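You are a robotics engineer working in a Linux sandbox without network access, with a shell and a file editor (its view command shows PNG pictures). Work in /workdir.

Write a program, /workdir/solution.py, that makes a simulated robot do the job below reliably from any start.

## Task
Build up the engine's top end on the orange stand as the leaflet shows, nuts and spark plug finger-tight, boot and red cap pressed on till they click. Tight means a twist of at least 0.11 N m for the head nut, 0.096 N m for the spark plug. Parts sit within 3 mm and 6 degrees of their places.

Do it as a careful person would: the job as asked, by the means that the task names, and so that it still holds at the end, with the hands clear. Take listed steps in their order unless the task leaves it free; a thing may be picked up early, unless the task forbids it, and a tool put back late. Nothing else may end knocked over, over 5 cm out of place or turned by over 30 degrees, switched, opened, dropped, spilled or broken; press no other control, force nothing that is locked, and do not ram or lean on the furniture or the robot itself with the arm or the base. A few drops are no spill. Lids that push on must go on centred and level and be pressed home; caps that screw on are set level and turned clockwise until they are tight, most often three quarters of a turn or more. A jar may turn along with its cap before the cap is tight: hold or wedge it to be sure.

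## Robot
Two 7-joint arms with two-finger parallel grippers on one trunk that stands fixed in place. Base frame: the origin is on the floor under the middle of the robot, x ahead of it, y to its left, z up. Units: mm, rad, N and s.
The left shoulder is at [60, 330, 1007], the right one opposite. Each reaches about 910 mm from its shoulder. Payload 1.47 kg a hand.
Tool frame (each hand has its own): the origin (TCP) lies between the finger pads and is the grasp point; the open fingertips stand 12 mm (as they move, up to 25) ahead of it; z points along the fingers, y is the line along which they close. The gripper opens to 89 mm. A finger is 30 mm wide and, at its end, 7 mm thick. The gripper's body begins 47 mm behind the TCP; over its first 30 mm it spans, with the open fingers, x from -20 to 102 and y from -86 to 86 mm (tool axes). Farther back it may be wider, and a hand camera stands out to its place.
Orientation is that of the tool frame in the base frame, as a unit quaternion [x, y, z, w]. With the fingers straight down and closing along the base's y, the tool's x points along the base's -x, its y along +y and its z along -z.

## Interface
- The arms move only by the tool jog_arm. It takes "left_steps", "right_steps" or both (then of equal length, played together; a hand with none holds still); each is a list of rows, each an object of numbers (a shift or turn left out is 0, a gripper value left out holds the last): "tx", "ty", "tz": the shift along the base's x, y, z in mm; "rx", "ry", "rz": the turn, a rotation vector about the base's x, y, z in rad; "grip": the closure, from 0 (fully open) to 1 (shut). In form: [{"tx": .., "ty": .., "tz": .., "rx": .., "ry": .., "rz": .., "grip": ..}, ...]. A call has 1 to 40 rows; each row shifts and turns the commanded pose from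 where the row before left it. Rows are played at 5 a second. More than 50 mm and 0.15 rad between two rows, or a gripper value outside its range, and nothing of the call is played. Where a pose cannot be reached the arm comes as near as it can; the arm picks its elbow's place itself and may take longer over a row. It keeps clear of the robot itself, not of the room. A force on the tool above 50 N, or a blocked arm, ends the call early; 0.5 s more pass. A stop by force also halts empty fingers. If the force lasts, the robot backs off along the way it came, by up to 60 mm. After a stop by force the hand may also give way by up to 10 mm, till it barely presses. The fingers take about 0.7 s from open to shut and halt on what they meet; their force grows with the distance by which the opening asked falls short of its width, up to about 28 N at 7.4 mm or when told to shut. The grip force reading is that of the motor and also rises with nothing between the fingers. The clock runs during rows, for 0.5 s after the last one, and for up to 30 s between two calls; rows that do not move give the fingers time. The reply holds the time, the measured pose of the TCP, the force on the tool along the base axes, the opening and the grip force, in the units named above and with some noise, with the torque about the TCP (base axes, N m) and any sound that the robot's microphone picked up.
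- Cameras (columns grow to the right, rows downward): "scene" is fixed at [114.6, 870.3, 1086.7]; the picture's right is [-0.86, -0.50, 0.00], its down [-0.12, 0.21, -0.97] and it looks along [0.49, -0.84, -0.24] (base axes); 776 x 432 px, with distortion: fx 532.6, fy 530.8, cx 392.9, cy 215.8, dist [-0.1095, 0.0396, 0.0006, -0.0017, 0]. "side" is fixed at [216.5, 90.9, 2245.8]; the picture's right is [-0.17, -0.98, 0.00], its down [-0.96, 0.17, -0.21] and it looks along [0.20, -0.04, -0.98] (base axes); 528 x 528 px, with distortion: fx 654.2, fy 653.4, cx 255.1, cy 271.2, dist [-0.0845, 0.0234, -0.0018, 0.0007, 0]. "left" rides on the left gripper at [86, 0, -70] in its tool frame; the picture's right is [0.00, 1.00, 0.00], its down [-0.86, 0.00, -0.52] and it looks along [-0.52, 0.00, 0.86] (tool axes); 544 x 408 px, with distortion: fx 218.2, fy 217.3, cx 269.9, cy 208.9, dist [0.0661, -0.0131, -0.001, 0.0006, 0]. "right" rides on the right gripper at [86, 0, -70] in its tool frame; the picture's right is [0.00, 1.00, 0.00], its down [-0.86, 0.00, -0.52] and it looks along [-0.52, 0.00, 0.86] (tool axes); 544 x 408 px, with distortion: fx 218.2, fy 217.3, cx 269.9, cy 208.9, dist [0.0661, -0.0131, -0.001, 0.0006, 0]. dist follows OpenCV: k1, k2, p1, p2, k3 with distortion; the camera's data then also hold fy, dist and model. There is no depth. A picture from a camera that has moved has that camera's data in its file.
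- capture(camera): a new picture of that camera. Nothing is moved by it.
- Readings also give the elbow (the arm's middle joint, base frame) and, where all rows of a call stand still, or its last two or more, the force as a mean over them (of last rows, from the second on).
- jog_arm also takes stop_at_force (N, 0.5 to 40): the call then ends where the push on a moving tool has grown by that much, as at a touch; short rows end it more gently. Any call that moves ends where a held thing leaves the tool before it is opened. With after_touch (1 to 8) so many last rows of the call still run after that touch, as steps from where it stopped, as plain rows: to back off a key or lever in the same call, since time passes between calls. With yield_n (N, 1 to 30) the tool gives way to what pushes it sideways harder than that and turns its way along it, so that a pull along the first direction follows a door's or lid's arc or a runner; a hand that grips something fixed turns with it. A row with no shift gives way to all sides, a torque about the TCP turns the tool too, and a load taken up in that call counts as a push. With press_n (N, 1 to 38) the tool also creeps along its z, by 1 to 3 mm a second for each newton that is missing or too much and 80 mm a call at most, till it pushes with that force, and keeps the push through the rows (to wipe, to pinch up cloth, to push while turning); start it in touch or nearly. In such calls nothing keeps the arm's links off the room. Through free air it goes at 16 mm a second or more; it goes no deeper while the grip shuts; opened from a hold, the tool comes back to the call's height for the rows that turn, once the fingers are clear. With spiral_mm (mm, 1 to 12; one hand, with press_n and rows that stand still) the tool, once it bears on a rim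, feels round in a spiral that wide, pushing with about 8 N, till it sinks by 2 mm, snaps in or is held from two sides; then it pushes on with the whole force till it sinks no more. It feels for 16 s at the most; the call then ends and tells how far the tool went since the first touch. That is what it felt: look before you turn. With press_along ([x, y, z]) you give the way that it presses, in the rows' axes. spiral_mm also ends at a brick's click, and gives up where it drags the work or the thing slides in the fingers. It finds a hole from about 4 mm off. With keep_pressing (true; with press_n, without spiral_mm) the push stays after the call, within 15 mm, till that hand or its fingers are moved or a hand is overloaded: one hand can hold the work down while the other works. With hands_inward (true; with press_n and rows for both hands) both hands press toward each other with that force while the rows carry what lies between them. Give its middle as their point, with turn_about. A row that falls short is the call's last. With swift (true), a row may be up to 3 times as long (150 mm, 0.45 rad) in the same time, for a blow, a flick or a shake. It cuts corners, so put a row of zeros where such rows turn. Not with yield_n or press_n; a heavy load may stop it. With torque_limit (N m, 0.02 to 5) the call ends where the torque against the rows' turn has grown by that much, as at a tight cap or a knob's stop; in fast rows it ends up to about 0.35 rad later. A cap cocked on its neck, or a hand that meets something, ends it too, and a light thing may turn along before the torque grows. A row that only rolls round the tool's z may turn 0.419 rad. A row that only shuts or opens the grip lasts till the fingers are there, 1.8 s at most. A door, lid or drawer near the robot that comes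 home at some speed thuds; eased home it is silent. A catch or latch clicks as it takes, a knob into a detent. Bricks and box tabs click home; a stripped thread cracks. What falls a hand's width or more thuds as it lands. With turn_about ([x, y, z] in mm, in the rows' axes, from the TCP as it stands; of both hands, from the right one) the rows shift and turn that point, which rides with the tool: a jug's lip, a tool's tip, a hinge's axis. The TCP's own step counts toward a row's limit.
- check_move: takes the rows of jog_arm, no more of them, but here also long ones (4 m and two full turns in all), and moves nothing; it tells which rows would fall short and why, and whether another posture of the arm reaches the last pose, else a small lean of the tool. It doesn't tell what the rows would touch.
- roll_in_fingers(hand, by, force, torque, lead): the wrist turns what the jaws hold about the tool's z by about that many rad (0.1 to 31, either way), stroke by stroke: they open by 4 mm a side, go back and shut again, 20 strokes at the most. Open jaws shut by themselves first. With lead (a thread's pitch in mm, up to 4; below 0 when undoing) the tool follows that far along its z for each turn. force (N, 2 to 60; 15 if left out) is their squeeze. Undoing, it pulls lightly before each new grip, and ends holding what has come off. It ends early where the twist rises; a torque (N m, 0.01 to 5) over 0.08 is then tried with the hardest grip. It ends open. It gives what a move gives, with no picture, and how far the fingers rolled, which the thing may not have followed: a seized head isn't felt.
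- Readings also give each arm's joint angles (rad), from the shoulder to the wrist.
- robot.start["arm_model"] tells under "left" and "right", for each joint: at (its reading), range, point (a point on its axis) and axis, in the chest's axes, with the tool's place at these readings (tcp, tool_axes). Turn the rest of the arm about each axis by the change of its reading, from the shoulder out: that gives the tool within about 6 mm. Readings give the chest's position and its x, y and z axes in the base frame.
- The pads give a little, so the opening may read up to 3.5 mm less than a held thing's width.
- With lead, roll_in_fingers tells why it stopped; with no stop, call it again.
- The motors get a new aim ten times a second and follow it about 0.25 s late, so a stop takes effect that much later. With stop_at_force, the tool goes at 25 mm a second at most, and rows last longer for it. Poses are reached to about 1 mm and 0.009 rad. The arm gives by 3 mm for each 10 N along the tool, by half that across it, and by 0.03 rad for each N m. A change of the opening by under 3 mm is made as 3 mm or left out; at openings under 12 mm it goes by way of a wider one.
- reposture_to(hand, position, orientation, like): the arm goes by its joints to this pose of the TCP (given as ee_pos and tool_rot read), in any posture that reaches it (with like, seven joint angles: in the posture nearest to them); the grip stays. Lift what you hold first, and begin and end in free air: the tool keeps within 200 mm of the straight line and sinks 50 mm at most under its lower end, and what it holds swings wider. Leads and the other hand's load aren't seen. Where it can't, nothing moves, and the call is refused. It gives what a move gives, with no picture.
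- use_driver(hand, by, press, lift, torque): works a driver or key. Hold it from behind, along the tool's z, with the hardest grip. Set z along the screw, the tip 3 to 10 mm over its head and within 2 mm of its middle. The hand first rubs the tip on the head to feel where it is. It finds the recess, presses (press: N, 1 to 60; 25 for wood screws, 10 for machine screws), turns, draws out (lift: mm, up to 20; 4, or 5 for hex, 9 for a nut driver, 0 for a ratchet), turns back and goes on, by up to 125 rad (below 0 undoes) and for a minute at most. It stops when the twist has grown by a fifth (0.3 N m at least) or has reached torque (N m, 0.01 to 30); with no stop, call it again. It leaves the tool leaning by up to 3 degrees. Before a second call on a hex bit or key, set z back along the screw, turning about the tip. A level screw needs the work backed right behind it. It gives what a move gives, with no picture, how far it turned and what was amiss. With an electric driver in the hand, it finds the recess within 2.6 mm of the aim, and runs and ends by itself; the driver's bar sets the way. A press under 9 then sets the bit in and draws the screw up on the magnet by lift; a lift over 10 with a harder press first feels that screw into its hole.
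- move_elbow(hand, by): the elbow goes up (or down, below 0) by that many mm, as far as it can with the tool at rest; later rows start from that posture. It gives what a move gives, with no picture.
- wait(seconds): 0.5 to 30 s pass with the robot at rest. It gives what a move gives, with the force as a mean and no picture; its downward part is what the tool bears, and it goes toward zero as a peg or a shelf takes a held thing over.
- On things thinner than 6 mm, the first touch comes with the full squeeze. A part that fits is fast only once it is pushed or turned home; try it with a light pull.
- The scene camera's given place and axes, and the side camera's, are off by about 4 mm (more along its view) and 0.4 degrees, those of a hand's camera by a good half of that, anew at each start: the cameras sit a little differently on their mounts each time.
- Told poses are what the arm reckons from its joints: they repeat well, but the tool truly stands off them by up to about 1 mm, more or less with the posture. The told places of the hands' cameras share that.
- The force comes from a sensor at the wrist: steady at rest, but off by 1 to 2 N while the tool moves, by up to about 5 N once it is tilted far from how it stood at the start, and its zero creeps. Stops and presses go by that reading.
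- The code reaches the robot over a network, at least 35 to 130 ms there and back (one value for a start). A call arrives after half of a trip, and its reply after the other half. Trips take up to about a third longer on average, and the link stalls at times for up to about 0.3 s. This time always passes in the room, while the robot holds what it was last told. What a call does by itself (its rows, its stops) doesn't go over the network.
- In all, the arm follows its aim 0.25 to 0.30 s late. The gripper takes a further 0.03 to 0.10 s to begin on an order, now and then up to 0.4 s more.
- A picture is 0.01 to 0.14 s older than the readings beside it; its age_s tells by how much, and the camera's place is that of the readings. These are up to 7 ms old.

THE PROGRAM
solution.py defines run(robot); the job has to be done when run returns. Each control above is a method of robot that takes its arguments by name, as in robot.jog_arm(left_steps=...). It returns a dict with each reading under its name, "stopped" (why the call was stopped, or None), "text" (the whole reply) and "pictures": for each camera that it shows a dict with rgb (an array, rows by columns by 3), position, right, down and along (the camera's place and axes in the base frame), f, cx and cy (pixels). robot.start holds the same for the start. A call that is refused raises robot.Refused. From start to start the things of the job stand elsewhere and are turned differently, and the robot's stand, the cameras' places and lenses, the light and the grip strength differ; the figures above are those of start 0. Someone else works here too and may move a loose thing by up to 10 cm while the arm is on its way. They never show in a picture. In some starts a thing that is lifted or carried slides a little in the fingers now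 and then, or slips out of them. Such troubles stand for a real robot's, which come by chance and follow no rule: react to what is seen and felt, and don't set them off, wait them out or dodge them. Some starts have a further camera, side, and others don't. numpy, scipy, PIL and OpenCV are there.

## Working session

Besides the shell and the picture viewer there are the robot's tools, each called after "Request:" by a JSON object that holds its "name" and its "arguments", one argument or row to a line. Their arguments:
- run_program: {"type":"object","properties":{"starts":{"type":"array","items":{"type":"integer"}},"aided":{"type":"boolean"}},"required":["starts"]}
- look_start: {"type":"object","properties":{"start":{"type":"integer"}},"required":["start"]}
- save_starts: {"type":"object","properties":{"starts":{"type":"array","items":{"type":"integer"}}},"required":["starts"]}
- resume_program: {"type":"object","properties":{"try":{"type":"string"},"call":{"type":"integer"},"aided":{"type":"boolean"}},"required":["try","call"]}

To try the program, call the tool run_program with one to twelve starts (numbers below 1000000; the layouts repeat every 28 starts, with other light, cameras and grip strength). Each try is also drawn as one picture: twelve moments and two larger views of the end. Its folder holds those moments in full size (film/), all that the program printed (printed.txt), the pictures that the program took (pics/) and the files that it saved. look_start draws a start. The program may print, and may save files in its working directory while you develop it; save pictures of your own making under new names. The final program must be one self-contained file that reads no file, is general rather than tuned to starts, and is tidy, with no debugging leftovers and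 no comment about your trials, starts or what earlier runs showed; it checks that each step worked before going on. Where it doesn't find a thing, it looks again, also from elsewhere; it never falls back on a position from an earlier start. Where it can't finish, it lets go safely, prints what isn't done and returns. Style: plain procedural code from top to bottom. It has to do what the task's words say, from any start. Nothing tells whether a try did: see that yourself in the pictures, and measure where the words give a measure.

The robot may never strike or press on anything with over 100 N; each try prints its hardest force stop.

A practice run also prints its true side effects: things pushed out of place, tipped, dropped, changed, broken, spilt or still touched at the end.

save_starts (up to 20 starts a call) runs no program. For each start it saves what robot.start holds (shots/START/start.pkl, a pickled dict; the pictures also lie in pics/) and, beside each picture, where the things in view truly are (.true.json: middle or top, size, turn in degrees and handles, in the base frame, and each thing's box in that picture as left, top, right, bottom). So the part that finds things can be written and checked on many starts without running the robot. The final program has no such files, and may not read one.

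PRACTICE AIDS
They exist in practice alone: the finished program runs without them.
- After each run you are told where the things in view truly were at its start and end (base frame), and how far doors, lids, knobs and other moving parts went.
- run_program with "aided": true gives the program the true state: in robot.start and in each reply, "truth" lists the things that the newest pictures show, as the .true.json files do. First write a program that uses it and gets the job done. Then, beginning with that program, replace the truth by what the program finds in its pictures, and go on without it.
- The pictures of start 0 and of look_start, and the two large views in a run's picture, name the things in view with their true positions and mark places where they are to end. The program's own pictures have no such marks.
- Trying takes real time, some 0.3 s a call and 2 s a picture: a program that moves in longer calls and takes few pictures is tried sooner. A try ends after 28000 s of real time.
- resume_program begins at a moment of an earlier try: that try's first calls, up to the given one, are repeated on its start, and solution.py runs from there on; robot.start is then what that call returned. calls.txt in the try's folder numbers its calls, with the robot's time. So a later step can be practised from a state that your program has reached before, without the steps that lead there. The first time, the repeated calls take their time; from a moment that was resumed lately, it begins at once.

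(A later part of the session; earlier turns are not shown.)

```bash
cd /workdir; cat src/d_find.py src/e_space.py
```

```text
# ---------------------------------------------------------------- finding things

# kind: how many, the shade of its patch in a picture, that patch's height, and its least and greatest length
WANTED = {
    "barrel": (1, "bright grey", 69, 65, 125),
    "head": (1, "grey", 28, 75, 135),
    "base gasket": (1, "green", 16, 60, 115),
    "head gasket": (1, "copper", 14, 60, 115),
    "cap": (1, "red", 16, 22, 55),
    "boot": (1, "black", 16, 18, 70),
    "nut": (4, "brass", 12, 12, 65),
    "plug": (1, "grey", 15, 15, 80),
    "washer": (4, "copper", 18, 10, 26),
    "dowel": (4, "grey", 18, 7, 32),
}
SHIFTS = np.array(list(itertools.product(range(-9, 10), range(-9, 10), [0])), float)
LEAST_SCORE = 0.25
SYMMETRY = {"barrel": 360, "head": 180, "base gasket": 90, "head gasket": 90}  # the other parts are round
LYING_RADIUS = {"boot": 9.75, "nut": 6.5, "plug": 8.0, "dowel": 6.0}


def thing(kind, pose, shape=None, score=1.0):
    return {"kind": kind, "pose": pose, "model": shape or MODELS[kind], "score": score}


def middle_of(item):
    return carry(item["pose"], item["model"]["middle"])


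def footprint(view, items, grow=0):
    """The pixels that these things cover."""
    mask = np.zeros(view["size"][::-1], np.uint8)
    for item in items:
        for body in item["model"]["solids"]:
            corners = carry(item["pose"], body["corners"])
            if ((corners - view["eye"][:3, 3]) @ view["eye"][:3, 2]).min() > 5:
                spots = np.clip(pixels(view, corners), -2000, 2000)
                cv2.fillConvexPoly(mask, cv2.convexHull(np.round(spots).astype(np.int32)), 1)
    return cv2.dilate(mask, np.ones((2 * grow + 1, 2 * grow + 1), np.uint8)) > 0


def on_level(view, spots, z):
    """Where the rays through these pixels meet a level plane."""
    lens = np.array([[view["focal"][0], 0, view["centre"][0]], [0, view["focal"][1], view["centre"][1]], [0, 0, 1]])
    flat = cv2.undistortPoints(spots.reshape(-1, 1, 2).astype(float), lens, np.array(view["dist"], float))[:, 0]
    rays = np.c_[flat, np.ones(len(flat))] @ view["eye"][:3, :3].T
    eye = view["eye"][:3, 3]
    return eye + rays * ((z - eye[2]) / np.minimum(rays[:, 2], -0.05))[:, None]


def patches(view, shade, z, known, closing=1):
    """The patches of a shade that no known thing explains: middle, length, width and direction on a level."""
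    mask = view["shades"][shade] > 0.5
    mask &= ~footprint(view, view["own"] + known, 1)
    mask[-30:] = False
    mask = cv2.morphologyEx(mask.astype(np.uint8), cv2.MORPH_CLOSE, np.ones((closing, closing), np.uint8))
    mask = cv2.morphologyEx(mask, cv2.MORPH_OPEN, np.ones((3, 3), np.uint8))
    found = []
    for contour in cv2.findContours(mask, cv2.RETR_EXTERNAL, cv2.CHAIN_APPROX_NONE)[0]:
        (x, y), (length, width), angle = cv2.minAreaRect(on_level(view, contour, z)[:, :2].astype(np.float32))
        if width > length:
            length, width, angle = width, length, angle + 90
        place = np.array([x, y, z])
        found.append({"place": place, "length": length, "width": width, "angle": angle,
                      "range": np.linalg.norm(place - view["eye"][:3, 3]), "view": view})
    return found


def on_plate(world, places):
    """Whether places are over the stand's plate."""
    local = carry(np.linalg.inv(world["engine"]["pose"]), places)
    return (np.abs(local[..., 0]) < 75) & (np.abs(local[..., 1] + 15) < 77)


def ground(world, place):
    """The height of the stand's plate, the board or the bench under a place."""
    on_board = any((np.abs(carry(np.linalg.inv(board["pose"]), place)[:2]) < 150).all() for board in world["boards"])
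    return world["bench"] + max(BOARD * on_board, PLATE * on_plate(world, place))


def standing(place, z, angle=0.0):
    return frame([place[0], place[1], z], turn("z", angle))


def lying(kind, place, z, angle, pitch=0.0):
    rotation = turn("z", angle) @ turn("y", 90 - pitch) @ turn("z", 30)
    return frame(np.r_[place[:2], z + LYING_RADIUS[kind]] - rotation @ MODELS[kind]["middle"], rotation)


def leaning(kind, place, bench):
    """The poses of a round part that has slid half off a board."""
    rotations = [turn("z", angle) @ turn("y", 33) for angle in range(0, 360, 45)]
    return [frame(np.r_[place[:2], bench + 14] - rotation @ MODELS[kind]["middle"], rotation) for rotation in rotations]


@functools.lru_cache(None)
def underside(kind):
    """Points on the underside of a flat part, round its hollow middle."""
    planes = MODELS[kind]["solids"][0]["planes"]
    points = np.array(list(itertools.product(range(-48, 49, 2), range(-48, 49, 2), [0.5])))
    return points[(points @ planes[:, :3].T + planes[:, 3] < 0).all(1) & (np.hypot(*points.T[:2]) > 26)]


def settled(world, kind, pose):
    """The pose of a flat part, tipped and lowered till it rests on the boards and their holders."""
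    level, points = standing(pose[:3, 3], 0, bearing(pose[:3, 0])), underside(kind)
    cells = np.clip(np.rint(carry(level, points)[:, :2]), world["low"], world["high"] - 1) - world["low"]
    heights = np.maximum(world["floor"][tuple(cells.astype(int).T)],
                         world["bench"] + PLATE * on_plate(world, carry(level, points)))
    z, *slope = linprog([1, 0, 0], -np.c_[np.ones(len(points)), points[:, :2]], -heights, bounds=(None, None)).x
    return level @ frame(UP * z, Rotation.from_rotvec([slope[1], -slope[0], 0]).as_matrix())


def guesses(world, kind, patch):
    """The poses that a patch could stand for, each with how far off it may be."""
    place, angle = patch["place"], patch["angle"]
    floor = ground(world, place)
    floors = sorted({floor, *(ground(world, place + 20 * heading(way)) for way in range(0, 360, 45))})
    by_an_edge = len(floors) > 1
    upright, loose = [8, 8, 1.5, 0.5, 0.5, 1], [8, 8, 3, 12, 12, 15]
    if kind in ("barrel", "head"):
        poses = [standing(place, floor, angle + turned) for turned in range(0, SYMMETRY[kind], 90)]
        poses += [pose for pose in (settled(world, kind, pose) for pose in poses) if pose[2, 2] < 0.998]
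        return [(pose, [10, 10, 3, 5, 5, 10]) for pose in poses]
    if kind.endswith("gasket"):
        return [(standing(place, place[2], angle), [10, 10, 6, 8, 8, 10])]
    if kind == "washer":
        return [(standing(place, floor + lift), [6, 6, 1.5, 3, 3, 1]) for lift in (8, 0)]
    result = [(standing(place, z), upright) for z in floors]
    if kind == "cap":
        return result + [(pose, loose) for pose in leaning(kind, place, world["bench"]) if by_an_edge]
    if kind == "dowel":
        return result + [(lying(kind, place, floor, angle + turned), loose)
                         for turned in (0, 45, 90, 135) if patch["width"] > 7]
    spare = abs(patch["length"] - 2 * MODELS[kind]["middle"][2]) / 2
    rests = [(z, 0) for z in floors] + [(world["bench"] + 5, pitch) for pitch in (-25, 25) if by_an_edge]
    for along, (z, pitch), turned in itertools.product((0,) if spare < 6 else (-spare, 0, spare), rests, (0, 180)):
        result.append((lying(kind, place + along * heading(angle), z, angle + turned, pitch), loose))
    return result


def views_of(views, place, most=4):
    """The nearest views that have this place in their picture."""
    place = np.asarray(place, float)[None]
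    seeing = [view for view in views
              if in_picture(view, pixels(view, place))[0] and not hidden(view, place, view["own"])[0]]
    return sorted(seeing, key=lambda view: np.linalg.norm(view["eye"][:3, 3] - place))[:most]


def neighbours(items, place, within=170):
    return [item for item in items if np.linalg.norm((middle_of(item) - place)[:2]) < within]


def bore_sign(view, pose):
    """From -1 to 1, whether a nut's open end shows its dark bore; 0 if that end faces away."""
    if pose[:3, 2] @ unit(view["eye"][:3, 3] - pose[:3, 3]) > -0.1:
        return 0.0
    ring, bore = (sample(view["shades"]["log light"],
                         pixels(view, carry(pose, [circle(radius, z, sides=12) for z in (-1, 0, 1)])))
                  for radius in (5.3, 1.8))
    return float(np.clip(4 * (np.percentile(ring, 40, axis=1) - bore.mean(1)).max() - 1, -1, 1))


def odds(world, kind, pose, views):
    """What speaks for or against a pose of a loose part, apart from its edges."""
    middle = carry(pose, MODELS[kind]["middle"])
    height = middle[2] - min(ground(world, middle + 2 * heading(way)) for way in range(0, 360, 90))
    if height < 0.3:
        return -1.0
    if kind in ("nut", "plug", "boot") and abs(pose[2, 2]) > 0.8:
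        return -0.15 * (height < DECK)
    return 0.15 * np.mean([bore_sign(view, pose) for view in views]) if kind == "nut" else 0.0


def detect(world, kind, views, known, count):
    """Up to so many things of a kind in the views, the surest first."""
    _, shade, height, shortest, longest = WANTED[kind]
    masked = known + (holders(world) if kind in ("dowel", "plug") else [])
    seeds = [patch for view in views
             for patch in patches(view, shade, world["bench"] + height, masked, 5 if shortest > 50 else 1)
             if shortest < patch["length"] < longest and patch["range"] < 430]
    found, tried = [], []
    for patch in sorted(seeds, key=lambda patch: patch["range"]):
        place = patch["place"]
        if sum(np.linalg.norm(place - other) < 10 for other in tried) >= 2:
            continue
        if any(np.linalg.norm((middle_of(item) - place)[:2]) < 9 and item["score"] > 0.7 for item in found):
            continue
        tried.append(place)
        seeing, near = views_of(views, place, 3) or [patch["view"]], neighbours(known, place)
        for guess, spread in guesses(world, kind, patch):
            spans = (6, 5, 4, 3, 2, 2)
            if kind in ("dowel", "plug"):
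                match = likeness(MODELS[kind], guess, seeing, near, SHIFTS) - 0.005 * np.linalg.norm(SHIFTS, axis=1)
                guess, spans = shifted(guess, SHIFTS[match.argmax()]), spans[3:]
            pose, score, in_sight = fit(MODELS[kind], guess, seeing, spread, near, spans)
            if in_sight > 0.3:
                found.append(dict(thing(kind, pose, score=score), rank=score + odds(world, kind, pose, seeing)))
    kept = []
    for item in sorted(found, key=lambda item: -item["rank"]):
        alone = all(np.linalg.norm(middle_of(item) - middle_of(other)) > 11 for other in kept)
        if alone and len(kept) < count and item["score"] > LEAST_SCORE:
            kept.append(item)
    return kept


def top_map(views, shade, z, low, high, known):
    """A shade on a level plane, 1 mm a cell, as most of the views that see each cell have it."""
    grid = np.dstack(np.meshgrid(np.arange(low[0], high[0], 4.0), np.arange(low[1], high[1], 4.0), [z], indexing="ij"))
    size = (4 * grid.shape[1], 4 * grid.shape[0])
    total, weight = np.zeros(size[::-1], np.float32), np.zeros(size[::-1], np.float32)
    for view in views:
        spots = cv2.resize(pixels(view, grid + [1.5, 1.5, 0]).astype(np.float32), size)
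        free = ~footprint(view, view["own"] + known, 1)
        seen = in_picture(view, spots) * sample(free.astype(np.float32), spots)
        total += seen * sample(view["shades"][shade], spots)
        weight += seen
    return total / np.maximum(weight, 0.5), weight > 0.5


def find_engine(shape, views, bench, low, high):
    """The engine's pose and its score, from the orange plate that shows round it."""
    orange = np.max([top_map([view], "warm", bench + PLATE, low, high, [])[0] for view in views], axis=0)[::4, ::4]
    cells = np.dstack(np.meshgrid(*[np.arange(-140, 141, 4.0)] * 2, [0], indexing="ij"))
    matches = []
    for angle in range(0, 360, 5):
        x, y, _ = np.moveaxis(cells @ turn("z", angle), 2, 0)
        inside = (np.abs(x) < 75) & (np.abs(y + 15) < 77)
        covered = ((np.abs(x) < 50) & (np.abs(y) < 43)) | ((np.abs(x) < 24) & (y < 0))
        template = np.where(inside & ~covered, 1, -1 * ((np.abs(x) < 95) & (np.abs(y + 15) < 97)))
        match = cv2.filter2D(orange, -1, template.astype(np.float32), borderType=cv2.BORDER_CONSTANT)
        matches.append((match.max(), angle, low + 4 * np.array(np.unravel_index(match.argmax(), match.shape))))
    plate = rim(oblong(-74.5, 74.5, -91.5, 61.5, PLATE), "warm", PLATE)
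    shape = dict(shape, edges=shape["edges"] + [plate])
    fits = [fit(shape, frame(np.r_[place, bench], turn("z", angle)), views, [10, 10, 3, 0.1, 0.1, 6],
                spans=(10, 8, 6, 4, 3, 2, 2))[:2]
            for _, angle, place in sorted(matches, key=lambda match: -match[0])[:8]]
    return max(fits, key=lambda result: result[1])


def find_boards(views, engine, low, high):
    """The two parts boards."""
    bench = engine["pose"][2, 3]
    wood, _ = top_map(views, "wood", bench + BOARD, low, high, [engine])
    mask = cv2.morphologyEx((wood > 0.5).astype(np.uint8), cv2.MORPH_OPEN, np.ones((9, 9), np.uint8))
    boards = []
    for contour in cv2.findContours(mask, cv2.RETR_EXTERNAL, cv2.CHAIN_APPROX_NONE)[0]:
        place, sides, angle = cv2.minAreaRect((contour[:, 0, ::-1] + low).astype(np.float32))
        if not 250 < min(sides) <= max(sides) < 360:
            continue
        seeing = views_of(views, np.r_[place, bench], 5) or views
        pose = fit(dict(BOARDS[0], edges=BOARDS[0]["edges"][:1]), standing(place, bench, angle), seeing,
                   [15, 15, 0.3, 0.05, 0.05, 4], [engine], (14, 8, 4, 2))[0]
        ways = [(shape, pose @ frame(rotation=turn("z", turned))) for shape in BOARDS for turned in range(0, 360, 90)]
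        shape, pose = max(ways, key=lambda way: likeness(*way, seeing, [engine])[0])
        pose, score, _ = fit(shape, pose, seeing, [2, 2, 0.3, 0.05, 0.05, 1], [engine], (3, 2))
        boards.append(thing("board", pose, shape, score))
    return sorted(boards, key=lambda board: -board["score"])[:2]


def holders(world):
    """The white pins and sockets on the boards, which could be taken for small parts."""
    return [thing("holders", board["pose"], model(board["model"]["solids"][3:])) for board in world["boards"]]


def find_clutter(world, views, known):
    """Blocks round what else is on the bench: low ones for coloured things, a slope for the leaflet."""
    low, high, bench = world["low"], world["high"], world["bench"]
    clutter = []
    for shade, closing in (("brass", 9), ("white", 31)):
        mask = (top_map(views, shade, bench + 5, low, high, known)[0] > 0.5).astype(np.uint8)
        mask = cv2.morphologyEx(cv2.erode(mask, np.ones((3, 3))), cv2.MORPH_CLOSE, np.ones((closing, closing)))
        for contour in cv2.findContours(mask, cv2.RETR_EXTERNAL, cv2.CHAIN_APPROX_SIMPLE)[0]:
            base = np.c_[contour[:, 0, ::-1] + low, np.full(len(contour), bench)]
            if cv2.contourArea(contour) < 1500:
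                continue
            if shade == "brass":
                clutter.append(thing("rag", np.eye(4), model([solid(base, base + 60 * UP)])))
            elif base[:, 0].min() > world["engine"]["pose"][0, 3] + 90 and np.ptp(base[:, 1]) > 120:
                clutter.append(thing("leaflet", np.eye(4), model([solid(base, base + [60, 0, 270])])))
    return clutter


# ---------------------------------------------------------------- free space and reach

MARGINS = {"bare": 0, "tight": 1, "easy": 3, "wide": 7}  # by how much things are widened in the height maps
CLEARANCE = 1.2  # under the fingertips


def surface(solids, spacing):
    """Points all over these solids, their corners and edges first."""
    corners, edges, faces = [body["corners"] for body in solids], [], []
    for triangle in np.vstack([points[ConvexHull(points).simplices] for points in corners]):
        count = int(np.ptp(triangle, axis=0).max() / spacing) + 1
        weights = np.array([(i, j, count - i - j) for i in range(count + 1) for j in range(count + 1 - i)]) / count
        edges.append(weights[weights.min(1) == 0] @ triangle)
        faces.append(weights[weights.min(1) > 0] @ triangle)
    points = np.vstack(corners + edges + faces)
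    return points[np.unique(np.floor(points / spacing), axis=0, return_index=True)[1]].astype(np.float32)


@functools.lru_cache(None)
def hand_points(opening, closed, spacing=9):
    """Points on the fingertips, and on the rest of the hand, in the tool's frame."""
    solids = finger_solids(opening, closed)
    return surface(solids[:2] + solids[3:5], 3), surface(solids[2::3] + HAND_SOLIDS, spacing)


def everything(world, but=None):
    things = world["boards"] + world["clutter"] + world["parts"] + [world["engine"]]
    return [item for item in things if item and item is not but]


def free_space(world, things):
    """Height maps of these things on the bench, 1 mm a cell."""
    low = world["low"]
    heights = np.full((world["high"] - low).astype(int), world["bench"], np.float32)
    for item in things:
        for body in item["model"]["solids"]:
            corners = carry(item["pose"], body["corners"])
            mask = np.zeros(heights.shape, np.uint8)
            hull = cv2.convexHull(np.rint(corners[:, :2] - low)[:, ::-1].astype(np.int32))
            y, x, width, height = cv2.boundingRect(cv2.fillConvexPoly(mask, hull, 1))
            cells = np.argwhere(mask[x:x + height, y:y + width]) + [x, y]
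            planes = body["planes"] @ np.linalg.inv(item["pose"])
            planes = planes[planes[:, 2] > 0.15]
            tops = -(((cells + low) @ planes[:, :2].T + planes[:, 3]) / planes[:, 2])
            heights[tuple(cells.T)] = np.maximum(heights[tuple(cells.T)], tops.min(1, initial=corners[:, 2].max()))
    space = {name: cv2.dilate(heights, cv2.getStructuringElement(cv2.MORPH_ELLIPSE, (2 * by + 1, 2 * by + 1)))
             for name, by in MARGINS.items()}
    return dict(space, low=low)


def gaps(space, margin, poses, points):
    """For each pose, the least height of the points over a height map."""
    heights, result = space[margin], []
    for start in range(0, len(poses), 500):
        some = poses[start:start + 500].astype(np.float32)
        x, y, z = np.moveaxis(some[:, :3, :3] @ points.T + some[:, :3, 3:], 1, 0)
        rows = np.clip(x + float(0.5 - space["low"][0]), 0, heights.shape[0] - 1).astype(np.int32)
        columns = np.clip(y + float(0.5 - space["low"][1]), 0, heights.shape[1] - 1).astype(np.int32)
        result.append((z - heights.ravel()[rows * heights.shape[1] + columns]).min(1))
    return np.concatenate(result)


def headroom(space, poses, opening, closed, slack=0):
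    """How far the hand could sink from each pose: at most, and with room to spare round the fingers."""
    tips, rest = hand_points(opening, closed, 5 if slack else 9)
    body = gaps(space, "easy" if slack else "wide", poses, rest) - 3
    return [np.minimum(gaps(space, margin, poses, tips) - CLEARANCE, body) for margin in ("tight", "easy")]


def spare_reach(shoulder, poses):
    """How much farther the arm could stretch at these poses of its tool."""
    arm = poses[..., :3, 3] - 247 * poses[..., :3, 2] - shoulder
    along = (arm * poses[..., :3, 2]).sum(-1)
    across = np.sqrt(np.maximum((arm * arm).sum(-1) - along ** 2, 0))
    return 649 - np.hypot(across - 76, along)


def twist(shoulder, poses):
    """How far the tool is rolled from having its camera on the side away from the shoulder."""
    x, z = poses[..., :3, 0], poses[..., :3, 2]
    level = x + x[..., 2:] / (1.001 - z[..., 2:]) * (z - UP)
    return wrapped(bearing(level) - bearing(poses[..., :3, 3] - shoulder))


def strain(shoulder, poses, rise, slack):
    """A cost for how awkward these poses, and the same ones raised, are for the arm; infinite if it can't."""
    raised = poses.copy()
    raised[..., 2, 3] += rise
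    spare = np.minimum(spare_reach(shoulder, poses), spare_reach(shoulder, raised))
    rolled = np.abs(twist(shoulder, poses))
    aside = np.linalg.norm(np.cross(poses[..., :3, 2], unit((poses[..., :3, 3] - shoulder) * LEVEL)) * UP, axis=-1)
    cost = np.maximum(25 - spare, 0) / 25 + np.maximum(rolled - 110, 0) / 30 + np.maximum(300 - 649 + spare, 0) / 50
    return np.where((spare > 6 - 3 * slack) & (rolled < 158 + 3 * slack), cost + aside ** 2, np.inf)


def swing(pose):
    """The rotation vector by which the tool leans from straight down."""
    return unit(np.cross(-UP, pose[:3, 2])) * np.arccos(np.clip(-pose[2, 2], -1, 1))


def route(space, shoulder, start, goal, points, pull):
    """Poses from over the start to over the goal that keep the points clear of the bench's things.

    The way bends toward the shoulder by pull, and the tool never rolls through the wrist's dead side.
    """
    ends = np.array([start, goal])
    swings, twists = np.array([swing(start), swing(goal)]), twist(shoulder, ends)
    turning = np.degrees(np.linalg.norm(swings[1] - swings[0])) + abs(twists[1] - twists[0])
    share = np.linspace(0, 1, int(max(np.linalg.norm(goal[:3, 3] - start[:3, 3]) / 12, turning / 2.5, pull / 5)) + 2)
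    weights = np.c_[1 - share, share]
    places = weights @ ends[:, :3, 3]
    places += pull * np.sin(np.pi * share)[:, None] * unit((shoulder - places) * LEVEL)
    rolls = turn("z", (weights @ twists + bearing(places - shoulder))[:, None])
    poses = np.array([frame(place, Rotation.from_rotvec(lean).as_matrix() @ roll @ DOWN)
                      for place, lean, roll in zip(places, weights @ swings, rolls)])
    length = np.linalg.norm((goal - start)[:2, 3]) + 2 * turning + pull
    for _ in range(2):
        clear = poses[:, 2, 3] - gaps(space, "wide", poses, points) + min(4 + length / 5, 25)
        poses[:, 2, 3] = np.maximum(poses[:, 2, 3], maximum_filter1d(clear, 9))
        inward = unit((shoulder - poses[:, :3, 3]) * LEVEL)
        poses[:, :3, 3] += inward * np.maximum(4 - spare_reach(shoulder, poses), 0)[:, None]
    return poses
```

```bash
cd /workdir; cat src/f_plan.py src/g_motion.py
```

```text
# ---------------------------------------------------------------- planning grasps

ANY_WAY = tuple(range(0, 180, 15))


def grip_kind(site, width, half, turns=ANY_WAY, depth=7.0, slide=12, lean=37.5, enough=1.0, least=0.4,
              thin=False, keep_off=(), cost=0.0):
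    """A way to hold a part.

    The pads close along the y axis of the site (a pose in the part's frame, which may be turned about the
    part's axis) on faces that reach half = (x, z) from it. The fingertips may reach depth past the site and
    slide aside from it. They should cover enough of those faces, no less than the least share of that, and
    none of the points to keep off. For a thin part they may go down till they touch what it lies on.
    """
    faces = np.array(list(itertools.product(np.linspace(-half[0], half[0], 7), [0], np.linspace(-half[1], half[1], 7))))
    return {"site": site, "width": width, "faces": faces, "turns": turns, "depth": depth, "enough": enough,
            "least": least, "thin": thin, "keep off": np.reshape(keep_off, (-1, 3)), "cost": cost,
            "slides": np.arange(-slide, slide + 1, 3), "leans": np.arange(-min(lean, 30), lean + 1, 7.5)}


def end_pinch(length):
    return grip_kind(frame(UP * length / 2, turn("x", 90)), length, (2, 2), (0,), 5.0, 12, 30, cost=2.0)


GASKET_GRIPS = [grip_kind(frame(UP * 0.7), 86.0, (30, 0), (0, 90), 11.0, 33, 45, 0.42, thin=True),
                grip_kind(frame((0, 32.4, 0.7)), 21.2, (13, 0), (0, 90, 180, 270), 6.0, 0, 7.5, thin=True, cost=1.0)]
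GRIPS = {
    "cap": [grip_kind(frame(UP * 7), 31.0, (0, 5.5), depth=6.0)],
    "dowel": [grip_kind(frame(UP * 8), 12.0, (0, 6)), end_pinch(16.0)],
    "base gasket": GASKET_GRIPS,
    "barrel": [grip_kind(frame((0, 32.3, 54)), 27.0, (11, 5), (0, 90, 180, 270), 9.5, 0, 15)],
    "head gasket": GASKET_GRIPS,
    "head": [grip_kind(frame(UP * 19.3), 78.4, (12, 3), (90,), 4.0, 12, 45, 0.6, 0.2)],
    "washer": [grip_kind(frame(UP), 17.0, (1, 0.5), depth=3.5, slide=12, lean=30, least=0.7, thin=True)],
    "nut": [grip_kind(frame(UP * 12), 15.0, (0, 10)), end_pinch(27.5)],
    "plug": [grip_kind(frame(UP * 40), 10.5, (0, 10), keep_off=[(x, 0, -12) for x in (-8, 0, 8)]),
             grip_kind(frame(UP * 23), 17.5, (0, 4), cost=0.5)],
    "boot": [grip_kind(frame(UP * 26), 19.5, (0, 10), depth=8.5)],
}


def is_round(kind):
    return kind not in SYMMETRY


def levelled(item):
    """A part's pose; a round one that doesn't stand upright is rolled so that its y axis is level."""
    axis = item["pose"][:3, 2]
    if not is_round(item["kind"]) or abs(axis[2]) > 0.97:
        return item["pose"]
    y = unit(np.cross(UP, axis))
    return frame(item["pose"][:3, 3], np.c_[np.cross(y, axis), y, axis])


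def insets(poses, points, width):
    """How far inside the pads' outline the points lie, for each pose of the tool."""
    local = (points - poses[:, None, :3, 3]) @ poses[:, :3, :3]
    return np.minimum(15 - np.abs(local[..., 0]), fingertip(width) - local[..., 2])


def grasps_at(space, site, up, grip):
    """The free grasps at one site of a part: poses of the tool, openings, widths, touches and costs."""
    width, poses, costs = grip["width"], [], []
    for across in (site[:3, 1], -site[:3, 1]):
        axes = np.c_[np.cross(across, up), across, up]
        for lean in grip["leans"]:
            rotation = axes @ turn("y", -lean) @ DOWN
            corner = 15 * abs(np.sin(np.radians(lean)))
            for slide in grip["slides"]:
                tip = site[:3, 3] + axes @ (slide, 0, corner - grip["depth"])
                poses.append(frame(tip - fingertip(width) * rotation[:, 2], rotation))
                costs.append(grip["cost"] + max(lean, -1.5 * lean) / 30 + abs(slide) / 60 + 12 * across[2] ** 2)
    poses, found = np.array(poses), []
    for play, extra in ((14, 0.0), (7, 0.7)):
        opening = min(width + play, OPEN)
        at_most, easily = headroom(space, poses, opening, width)
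        for higher in [0, 2, 4] + [6] * (grip["depth"] > 10) + [-CLEARANCE] * grip["thin"]:
            rise, touching = np.maximum(-at_most, 0) + higher, higher < 0
            raised = poses.copy()
            raised[:, :3, 3] += np.outer(rise, up)
            covered = ramp(insets(raised, carry(site, grip["faces"]), width), 0, 3.5).mean(1) / grip["enough"]
            good = (covered > 0.25) & (at_most < 0) if touching else covered > grip["least"]
            good &= (insets(raised, carry(site, grip["keep off"]), width) < -1.5).all(1)
            cost = costs + 3 * np.maximum(1 - covered, 0) + extra + 1.0 * (easily + rise < -0.5) + 0.7 * touching
            found += [(pose, opening, width, touching, price) for pose, price in zip(raised[good], cost[good])]
        poses, costs = poses[at_most < -1], np.array(costs)[at_most < -1]
        if opening == OPEN or not len(poses):
            break
    return found


def grasps(space, item, like=None):
    """The free grasps of a part; with like, only those that close much as that pose of the tool does."""
    found = []
    for grip in GRIPS[item["kind"]]:
        for angle in grip["turns"]:
            site = levelled(item) @ frame(rotation=turn("z", angle)) @ grip["site"]
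            up = unit(UP - site[2, 1] * site[:3, 1]) if is_round(item["kind"]) else site[:3, 2]
            if abs(site[2, 1]) < (0.55 if is_round(item["kind"]) else 0.35) and (like is None or abs(site[:3, 1] @ like[:3, 1]) > 0.97):
                found += grasps_at(space, site, up, grip)
    return found


def alike(kind, pose, steps=15):
    """The poses in which a part fills the same place."""
    poses = [pose @ frame(rotation=turn("z", angle)) for angle in range(0, 360, SYMMETRY.get(kind, steps))]
    if kind == "dowel":
        poses += [other @ frame(UP * 16, DOWN) for other in poses]
    return np.array(poses)


def awkwardness(job, hand, poses, rise, slack=0):
    """The arm's strain at these poses; infinite near a pose that it has failed to reach."""
    cost = strain(job["shoulders"][hand], poses, rise, slack)
    for pose in job["banned"][hand]:
        near = np.linalg.norm((poses - pose)[:, :2, 3], axis=1) < 50
        cost[near & (apart(poses[:, :3, :3], pose[:3, :3]) < 20)] = np.inf
    return cost


def best_release(job, space, hand, holds, widths, costs, goal, slack=0):
    """Which hold to use and at which target, so that the hand is free and in reach there.

    A hold is the tool's pose in the part's frame. The goal has the targets (poses of the part), how far over
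    them the part comes in, how far over them it may be let go, and the cost of each mm of that.
    Returns the whole cost, the hold's number, the tool's pose at the target and how far over it to let go.
    """
    poses = (goal["targets"] @ holds[:, None]).reshape(-1, 4, 4)
    index = np.arange(len(poses)) // len(goal["targets"])
    least = costs[index] + awkwardness(job, hand, poses, goal["entry"] + 10, slack)
    least[(poses[:, 2, 2] > 0.3) | (poses[:, 2, 0] < -0.7)] = np.inf  # the fingers up, or the camera underneath
    order, best = np.argsort(least), (11.0 + 3 * slack, None, None, None)
    for start in range(0, len(order), 600):
        some = order[start:start + 600]
        some = some[least[some] < best[0]]
        for width in set(widths[index[some]]):
            group = some[widths[index[some]] == width]
            at_most, easily = headroom(space, poses[group], min(width + 6, OPEN), width, slack)
            drop = np.maximum(-at_most, 0)
            cost = least[group] + np.minimum(goal["drop cost"] * drop, 4) + 0.7 * (easily + drop < -0.5)
            cost += np.where(drop > goal["drop"] + slack, np.inf, 2.0 * (drop > goal["drop"]))
            if cost.min() < best[0]:
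                best = (cost.min(), index[group][cost.argmin()], poses[group][cost.argmin()], drop[cost.argmin()])
        if not len(some):
            break
    return best


def best_plan(job, item, goal, hands=HANDS, like=None):
    """The easiest way for one hand to take a part and bring it to the goal, or None.

    With like, the tool is to take it turned much as in that pose.
    """
    space = free_space(job, everything(job, but=item))
    found, plans = grasps(space, item, like), []
    if not found:
        return None
    poses, openings, widths, touches, costs = map(np.array, zip(*found))
    for hand in hands:
        turning = apart(poses[:, :3, :3], tool_pose(job, hand)[:3, :3])
        cost = costs + awkwardness(job, hand, poses, 50) + turning / 400
        if like is not None:
            cost += np.linalg.norm((poses - like)[:, :3, 3], axis=1) / 60
        some = np.flatnonzero(np.isfinite(cost) & (like is None or apart(poses[:, :3, :3], like[:3, :3]) < 18))
        holds = np.linalg.inv(levelled(item)) @ poses[some]
        whole, chosen, release, _ = best_release(job, space, hand, holds, widths[some], cost[some], goal)
        if chosen is not None:
            best = some[chosen]
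            plans.append({"cost": whole, "hand": hand, "item": item, "pose": poses[best], "release": release,
                          "opening": openings[best], "width": widths[best], "touching": touches[best]})
    return min(plans, key=lambda plan: plan["cost"], default=None)


def step(kind, spot, seat, entry, press, drop=0.5, drop_cost=0.0, tight=None):
    """A part's way onto the engine, with heights over the bench.

    It comes in at the entry and is pushed toward its seat with press. It may be let go up to drop over the seat.
    A screwed part then goes on down till it is tight.
    """
    return {"kind": kind, "seat": frame((*spot, seat)), "entry": entry - seat, "press": press,
            "drop": drop, "drop cost": drop_cost, "tight": frame((*spot, tight or seat))}


CLICKING = ("cap", "boot")
BARREL_TOP = DECK + GASKET + BARREL
HEAD_FOOT = BARREL_TOP + GASKET
STEPS = (
    [step("cap", NECK, 64.3, NECK_TOP, 25)]
    + [step("dowel", stud, DECK - 8, STUD_TOP, 5, 85, 0.01) for stud in STUDS[:2]]
    + [step("base gasket", (0, 0), DECK, STUD_TOP, 5, 75, 0.4), step("barrel", (0, 0), DECK + GASKET, STUD_TOP, 8)]
    + [step("dowel", stud, BARREL_TOP - 8, STUD_TOP, 5, 28, 0.03) for stud in STUDS[:2]]
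    + [step("head gasket", (0, 0), BARREL_TOP, STUD_TOP, 5, 22, 0.4), step("head", (0, 0), HEAD_FOOT, STUD_TOP, 8)]
    + [step("washer", stud, HEAD_FOOT + HEAD_PLATE, STUD_TOP, 0, 15.0, 0.25) for stud in STUDS]
    + [step("nut", stud, STUD_TOP - 4.5, STUD_TOP, 4, tight=HEAD_FOOT + HEAD_PLATE + 2) for stud in STUDS]
    + [step("plug", (0, 0), HEAD_FOOT + 20.2, HEAD_FOOT + HEAD, 4, tight=HEAD_FOOT + 14.7),
       step("boot", (0, 0), HEAD_FOOT + 45.7, HEAD_FOOT + 74.7, 25)]
)


def goal_of(job, task):
    return dict(task, targets=alike(task["kind"], job["engine"]["pose"] @ task["seat"]))


def with_part(whole, kind, pose):
    """A model with a part added at a pose in its frame."""
    def moved(body):
        return solid(carry(pose, body["corners"]))

    edges = [outline(moved(edge["body"]), edge["shade"]) if "body" in edge else
             {**edge, "from": carry(pose, edge["from"]), "to": carry(pose, edge["to"])}
             for edge in MODELS[kind]["edges"] if kind in SYMMETRY or kind == "plug"]
    return model(whole["solids"] + [moved(body) for body in MODELS[kind]["solids"]], whole["edges"] + edges)


def screwing_poses(engine):
    """The tool straight over each stud and rolled all round, as when it turns a nut."""
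    return np.array([engine @ frame((*stud, STUD_TOP + 26), turn("z", angle) @ DOWN)
                     for stud in STUDS for angle in range(0, 360, 20)])


def swept_plate(engine, shift):
    corners = carry(engine["pose"], oblong(-79, 79, -96, 66, 0))
    return np.vstack([corners, corners + shift])


def highest_within(space, corners):
    """The highest point of a height map inside the hull of these corners."""
    mask = np.zeros(space["tight"].shape, np.uint8)
    cv2.fillConvexPoly(mask, cv2.convexHull(np.rint(corners[:, :2] - space["low"])[:, ::-1].astype(np.int32)), 1)
    return space["tight"][mask > 0].max()


def best_slide(job):
    """The hand that is to turn the nuts, and the least slide of the stand that lets it reach every stud."""
    engine, options = job["engine"], []
    fixed = free_space(job, job["boards"] + job["clutter"])
    loose = free_space(job, job["parts"])
    for hand, shift in itertools.product(HANDS, itertools.product(range(-160, 1, 5), range(-30, 31, 5), [0])):
        poses = screwing_poses(shifted(engine["pose"], shift))
        lack = max(12 - spare_reach(job["shoulders"][hand], poses[::18]).min(), 0)
        options.append((np.linalg.norm(shift) + 20 * lack, hand, np.array(shift, float), poses))
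    best = (np.inf, HANDS[0], np.zeros(3))
    for cost, hand, shift, poses in sorted(options, key=lambda option: option[0]):
        if cost > best[0]:
            break
        way = swept_plate(engine, shift)
        if shift.any() and highest_within(fixed, way) > job["bench"] + 1:
            continue
        cost += 30 * (shift.any() and highest_within(loose, way) > job["bench"] + 1)
        cost += 200 * (gaps(fixed, "wide", poses, hand_points(27, 27)[1]).min() < 10)
        best = min(best, (cost, hand, shift), key=lambda option: option[0])
    return best[1:]


def resting(item):
    """How a part would rest flat at the origin, its far end or its x axis toward +x."""
    kind = item["kind"]
    return lying(kind, np.zeros(3), 0, 0) if kind in LYING_RADIUS and abs(item["pose"][2, 2]) < 0.8 else np.eye(4)


def free_places(job, things, size, inside):
    """Some places so far inside the boards that have so much room to these things, the nearer ones first."""
    space, places = free_space(job, things), []
    room = cv2.distanceTransform((space["wide"] < job["bench"] + BOARD + 1).astype(np.uint8), cv2.DIST_L2, 5)
    for _, board in itertools.product(range(3), job["boards"]):
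        cells = np.argwhere(room > size)
        offsets = (cells + space["low"] - board["pose"][:2, 3]) @ board["pose"][:2, :2]
        cells = cells[np.abs(offsets).max(1) < 150 - inside]
        if len(cells):
            best = cells[(np.minimum(room[tuple(cells.T)], size + 17) - 0.1 * cells[:, 0]).argmax()]
            places.append(np.r_[best + space["low"], job["bench"] + BOARD])
            cv2.circle(room, best[::-1].tolist(), 60, 0, -1)
    return places


def goal_aside(job, item):
    """Free places on the boards where a part can be laid down. A gasket may lie on a holder or over an edge."""
    kind, rest = item["kind"], levelled(dict(item, pose=resting(item)))
    size = np.abs(item["model"]["corners"] - item["model"]["middle"]).max() + 6
    angles = range(-90, 91, 30) if rest[2, 2] < 0.8 else range(0, 360, 30)
    if kind.endswith("gasket"):
        places = free_places(job, [other for other in everything(job, item) if other["kind"] != "board"], size, 10)
        targets = [settled(job, kind, standing(place, 0, angle)) for place in places for angle in angles]
    else:
        places = free_places(job, everything(job, item), size, 30)
        targets = [frame(place, turn("z", angle)) @ rest for place in places for angle in angles]
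    return {"targets": np.reshape(targets, (-1, 4, 4)), "entry": 30, "drop": 12.0, "drop cost": 0.5}


def plan_aside(job, item, onward=None):
    """A plan and a goal for laying a part aside; if it can be done, to where it can be taken on to the onward goal."""
    goal = goal_aside(job, item)
    left = dict(job, parts=[other for other in job["parts"] if other is not item])
    for _ in range(12 if onward else 0):
        plan = best_plan(job, item, goal)
        if plan is None:
            break
        target = plan["release"] @ np.linalg.inv(plan["pose"]) @ levelled(item)
        alike_ones = np.array([np.abs(alike(item["kind"], other) - target).max((1, 2)).min() < 0.1
                               for other in goal["targets"]])
        if best_plan(left, dict(item, pose=target), onward):
            return plan, dict(goal, targets=goal["targets"][alike_ones])
        goal = dict(goal, targets=goal["targets"][~alike_ones])
    goal = goal_aside(job, item)
    return best_plan(job, item, goal), goal


def can_take(job, item, others):
    """Whether a hand can reach a grasp of a part that is free of the other things."""
    poses = np.array([found[0] for found in grasps(free_space(job, others), item)])
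    return len(poses) > 0 and any(np.isfinite(awkwardness(job, hand, poses, 50)).any() for hand in HANDS)


def drag_targets(job, item):
    """Where a part could be dragged to, the best first: a gasket till it overhangs a board, others just aside."""
    pose, options = item["pose"], []
    if item["kind"].endswith("gasket"):
        for board, side in itertools.product(job["boards"], range(0, 360, 90)):
            edge = board["pose"] @ frame(rotation=turn("z", side))
            for along, inside in itertools.product(range(-110, 111, 10), (11, 19)):
                poses = alike(item["kind"], edge @ frame((150 - inside, along, BOARD)))
                target = poses[apart(poses[:, :3, :3], pose[:3, :3]).argmin()]
                options.append((np.linalg.norm((target - pose)[:3, 3]) + 10 * inside, target))
    else:
        for length, way in itertools.product((40, 70), range(0, 360, 30)):
            shift = length * heading(way)
            sinks = ground(job, pose[:3, 3]) - ground(job, pose[:3, 3] + shift)
            options.append((length + shift[0], shifted(pose, shift - UP * sinks)))
    return [target for _, target in sorted(options, key=lambda option: option[0])]


def dragging_poses(item, opening):
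    """The tool with its fingertips on top of a part, and how far it leans."""
    flat = item["kind"].endswith("gasket")
    top = middle_of(item) + 0.7 * UP
    if not flat:
        top[2] = carry(item["pose"], item["model"]["corners"])[:, 2].max()
    ways = list(itertools.product(range(0, 360, 90 if flat else 30), (0, 15, 30, 45)))
    rotations = [(item["pose"][:3, :3] if flat else np.eye(3)) @ turn("z", angle) @ turn("y", -lean) @ DOWN
                 for angle, lean in ways]
    poses = [frame(top - rotation @ (-15 * bool(lean), 0, fingertip(opening)), rotation)
             for rotation, (_, lean) in zip(rotations, ways)]
    return np.array(poses), np.array(ways)[:, 1]


def dragged(item, target, share=1.0):
    """The level motion that takes a part a share of its way to a target."""
    middle, angle = middle_of(item), wrapped(bearing(target[:3, 0]) - bearing(item["pose"][:3, 0]))
    shift = (carry(target, item["model"]["middle"]) - middle) * LEVEL
    return frame(middle + share * shift, turn("z", share * angle)) @ frame(-middle)


def plan_drag(job, item):
    """A way to drag a part to where it can be taken: the hand, its opening and first pose, and the part's target."""
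    kind, others = item["kind"], everything(job, item)
    space, opening = free_space(job, others), 62 if kind.endswith("gasket") else 4
    points = (surface(item["model"]["solids"], 3) if is_round(kind) else underside(kind)).astype(np.float32)
    poses, leans = dragging_poses(item, opening)
    free = headroom(space, poses, opening, opening)[0] > -1
    for target in drag_targets(job, item):
        way = np.array([dragged(item, target, share) @ item["pose"] for share in np.linspace(0, 1, 25)])
        room = gaps(space, "bare", way, points)
        if room.min() < min(room[0], 0) - 1.5:
            continue
        ends = dragged(item, target) @ poses
        usable = free & (headroom(space, ends, opening, opening)[0] > -1)
        costs = [np.where(usable, awkwardness(job, hand, poses, 50) + awkwardness(job, hand, ends, 40), np.inf)
                 + leans / 30 for hand in HANDS]
        if np.isfinite(costs).any() and can_take(job, dict(item, pose=target), others):
            hand, best = np.unravel_index(np.argmin(costs), np.shape(costs))
            return HANDS[hand], opening, poses[best], target
    return None

# ---------------------------------------------------------------- moving the arms

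def call(job, control, **arguments):
    """Uses one of the robot's controls and keeps its readings."""
    reply = getattr(job["robot"], control)(**arguments)
    job["now"].update(reply)
    job["clicked"] |= "heard: snap" in reply["text"]
    return reply


def tool_pose(job, hand):
    return frame(job["now"][hand + "_ee_pos"], Rotation.from_quat(job["now"][hand + "_tool_rot"]).as_matrix())


def height_of(job, hand):
    return job["now"][hand + "_ee_pos"][2]


def opening_of(job, hand):
    return job["now"][hand + "_opening"]


def row(shift=(0, 0, 0), spin=(0, 0, 0)):
    return dict(zip(("tx", "ty", "tz", "rx", "ry", "rz"), map(float, np.r_[shift, spin])))


def closure(opening):
    return {"grip": float(np.clip(1 - opening / OPEN, 0, 1))}


def rows_along(poses, pace=1.0):
    """Even rows that lead through the poses; at pace 1 they are nearly as long as rows may be."""
    poses = np.array(poses)
    turns = Rotation.from_matrix(poses[:, :3, :3])
    effort = np.maximum(np.linalg.norm(np.diff(poses[:, :3, 3], axis=0), axis=1) / 45,
                        (turns[1:] * turns[:-1].inv()).magnitude() / 0.14)
    done = np.r_[0, np.cumsum(effort / pace + 1e-6)]
    marks = np.linspace(0, done[-1], int(np.ceil(done[-1])) + 1)
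    places = np.array([np.interp(marks, done, poses[:, axis, 3]) for axis in range(3)]).T
    turns = Slerp(done, turns)(marks)
    return [row(*change) for change in zip(np.diff(places, axis=0), (turns[1:] * turns[:-1].inv()).as_rotvec())]


def play(job, hand, rows, **options):
    """Plays rows and tells why they were stopped, if they were. A load that left the fingers ends the try."""
    for start in range(0, len(rows), 40):
        stopped = call(job, "jog_arm", **{hand + "_steps": rows[start:start + 40]}, **options)["stopped"]
        load = job["load"]
        if load and load["hand"] == hand and opening_of(job, hand) < load["asked"] + 2.5:
            job["load"] = None
            raise Missed(f"the {load['kind']} slipped out of the fingers")
        if stopped:
            return stopped
    return None


def move(job, hand, goal, pace=1.0, **options):
    return play(job, hand, rows_along([tool_pose(job, hand), goal], pace), **options)


def settle(job, hand, goal, within=0.5):
    """Goes straight to a near pose and corrects until it is there."""
    for _ in range(4):
        now = tool_pose(job, hand)
        if np.linalg.norm((goal - now)[:3, 3] * [1, 1, 0.3]) < within and apart(goal[:3, :3], now[:3, :3]) < 0.8:
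            return
        move(job, hand, goal, 0.5)
    if np.linalg.norm((goal - tool_pose(job, hand))[:3, 3]) > 3:
        raise Missed("the arm fell short of its pose")


def feel_down(job, hand, by, force, way=UP):
    """Lowers the tool gently and tells whether it touched something. An early touch must be felt twice."""
    end = tool_pose(job, hand)[:3, 3] @ way - by
    for _ in range(3):
        count = max(int(np.ceil(by / 4)), 1)
        if not play(job, hand, [row(-way * by / count)] * count, stop_at_force=force):
            return False
        before, by = by, tool_pose(job, hand)[:3, 3] @ way - end
        if by < 6 or before - by < 1.5:
            break
    return True


def moving_points(job, hand, opening):
    """Points on the hand, while its fingers go to an opening, and on its load."""
    narrow, wide = sorted(max(round(value), 4) for value in (opening, opening_of(job, hand)))
    points = list(hand_points(wide, narrow))
    if job["load"] and job["load"]["hand"] == hand:
        points.append(carry(job["load"]["pose"], surface(job["load"]["model"]["solids"], 8)))
    return np.vstack(points).astype(np.float32)


def clear_over(job, hand, pose, opening, by):
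    """The pose, raised as far as it takes to be so much over all things, and drawn in to be in reach."""
    space, shoulder = free_space(job, everything(job)), job["shoulders"][hand]
    pose = shifted(pose, UP * max(by - gaps(space, "wide", pose[None], moving_points(job, hand, opening))[0], 0))
    return shifted(pose, unit((shoulder - pose[:3, 3]) * LEVEL) * max(5 - spare_reach(shoulder, pose), 0))


def falls_short(job, hand, poses):
    text = job["robot"].check_move(**{hand + "_steps": rows_along(poses, 3.0)[:40]})["text"]
    return "would fall short" in text


def go(job, hand, goal, opening=None, onward=()):
    """Goes to a pose by a free way, with the fingers at an opening when it comes down.

    False if it can't, or if it couldn't go on from there to the onward poses.
    """
    start, shoulder, space = tool_pose(job, hand), job["shoulders"][hand], free_space(job, everything(job))
    points = moving_points(job, hand, opening or opening_of(job, hand))
    ways = [(route(space, shoulder, start, goal, points, pull), pull) for pull in (0, 70, 140)]
    for way, _ in sorted(ways, key=lambda option: option[0][:, 2, 3].max() + option[1] / 2):
        if falls_short(job, hand, [start, *way, goal, *onward]):
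            continue
        rows = rows_along([start, way[0]], 0.8) + [row()] + rows_along(way) + [row()] + rows_along([way[-1], goal], 0.6)
        if opening:
            rows[len(rows) // 3].update(closure(opening))
        if play(job, hand, rows):
            raise Missed("the arm was stopped on its way")
        return np.linalg.norm((goal - tool_pose(job, hand))[:3, 3]) < 8
    return False


def home(job, hand):
    """A pose in free air in front of a hand's shoulder."""
    shoulder = job["shoulders"][hand]
    return frame(shoulder + [330, np.sign(shoulder[1]) * 70, 20], DOWN)


def untangle(job, hand):
    """Brings an arm home by its joints, into the posture that it has at the start but with the wrist unrolled."""
    pose = tool_pose(job, hand)
    inward = unit((job["shoulders"][hand] - pose[:3, 3]) * LEVEL)
    move(job, hand, clear_over(job, hand, shifted(pose, 20 * UP), opening_of(job, hand), 70), 0.6)
    go(job, hand, frame(home(job, hand)[:3, 3] - 100 * inward, pose[:3, :3]))
    like = list(job["robot"].start[hand + "_joint angles"][:6]) + [0.0]
    call(job, "reposture_to", hand=hand, position=home(job, hand)[:3, 3].tolist(), like=like,
         orientation=Rotation.from_matrix(DOWN).as_quat().tolist())


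def travel(job, hand, goal, opening=None, onward=()):
    """Goes to a pose, after the other hand has gone out of the way."""
    other = HANDS[hand == HANDS[0]]
    if np.linalg.norm((home(job, other) - tool_pose(job, other))[:3, 3]) > 40:
        park(job, other)
    if not go(job, hand, goal, opening, onward):
        untangle(job, hand)
        if not go(job, hand, goal, opening, onward):
            job["banned"][hand].append(goal)
            raise Missed("a pose is out of the arm's reach")


def park(job, hand):
    if not go(job, hand, home(job, hand)) or job["now"][hand + "_joint angles"][5] < 0.3:
        untangle(job, hand)
```

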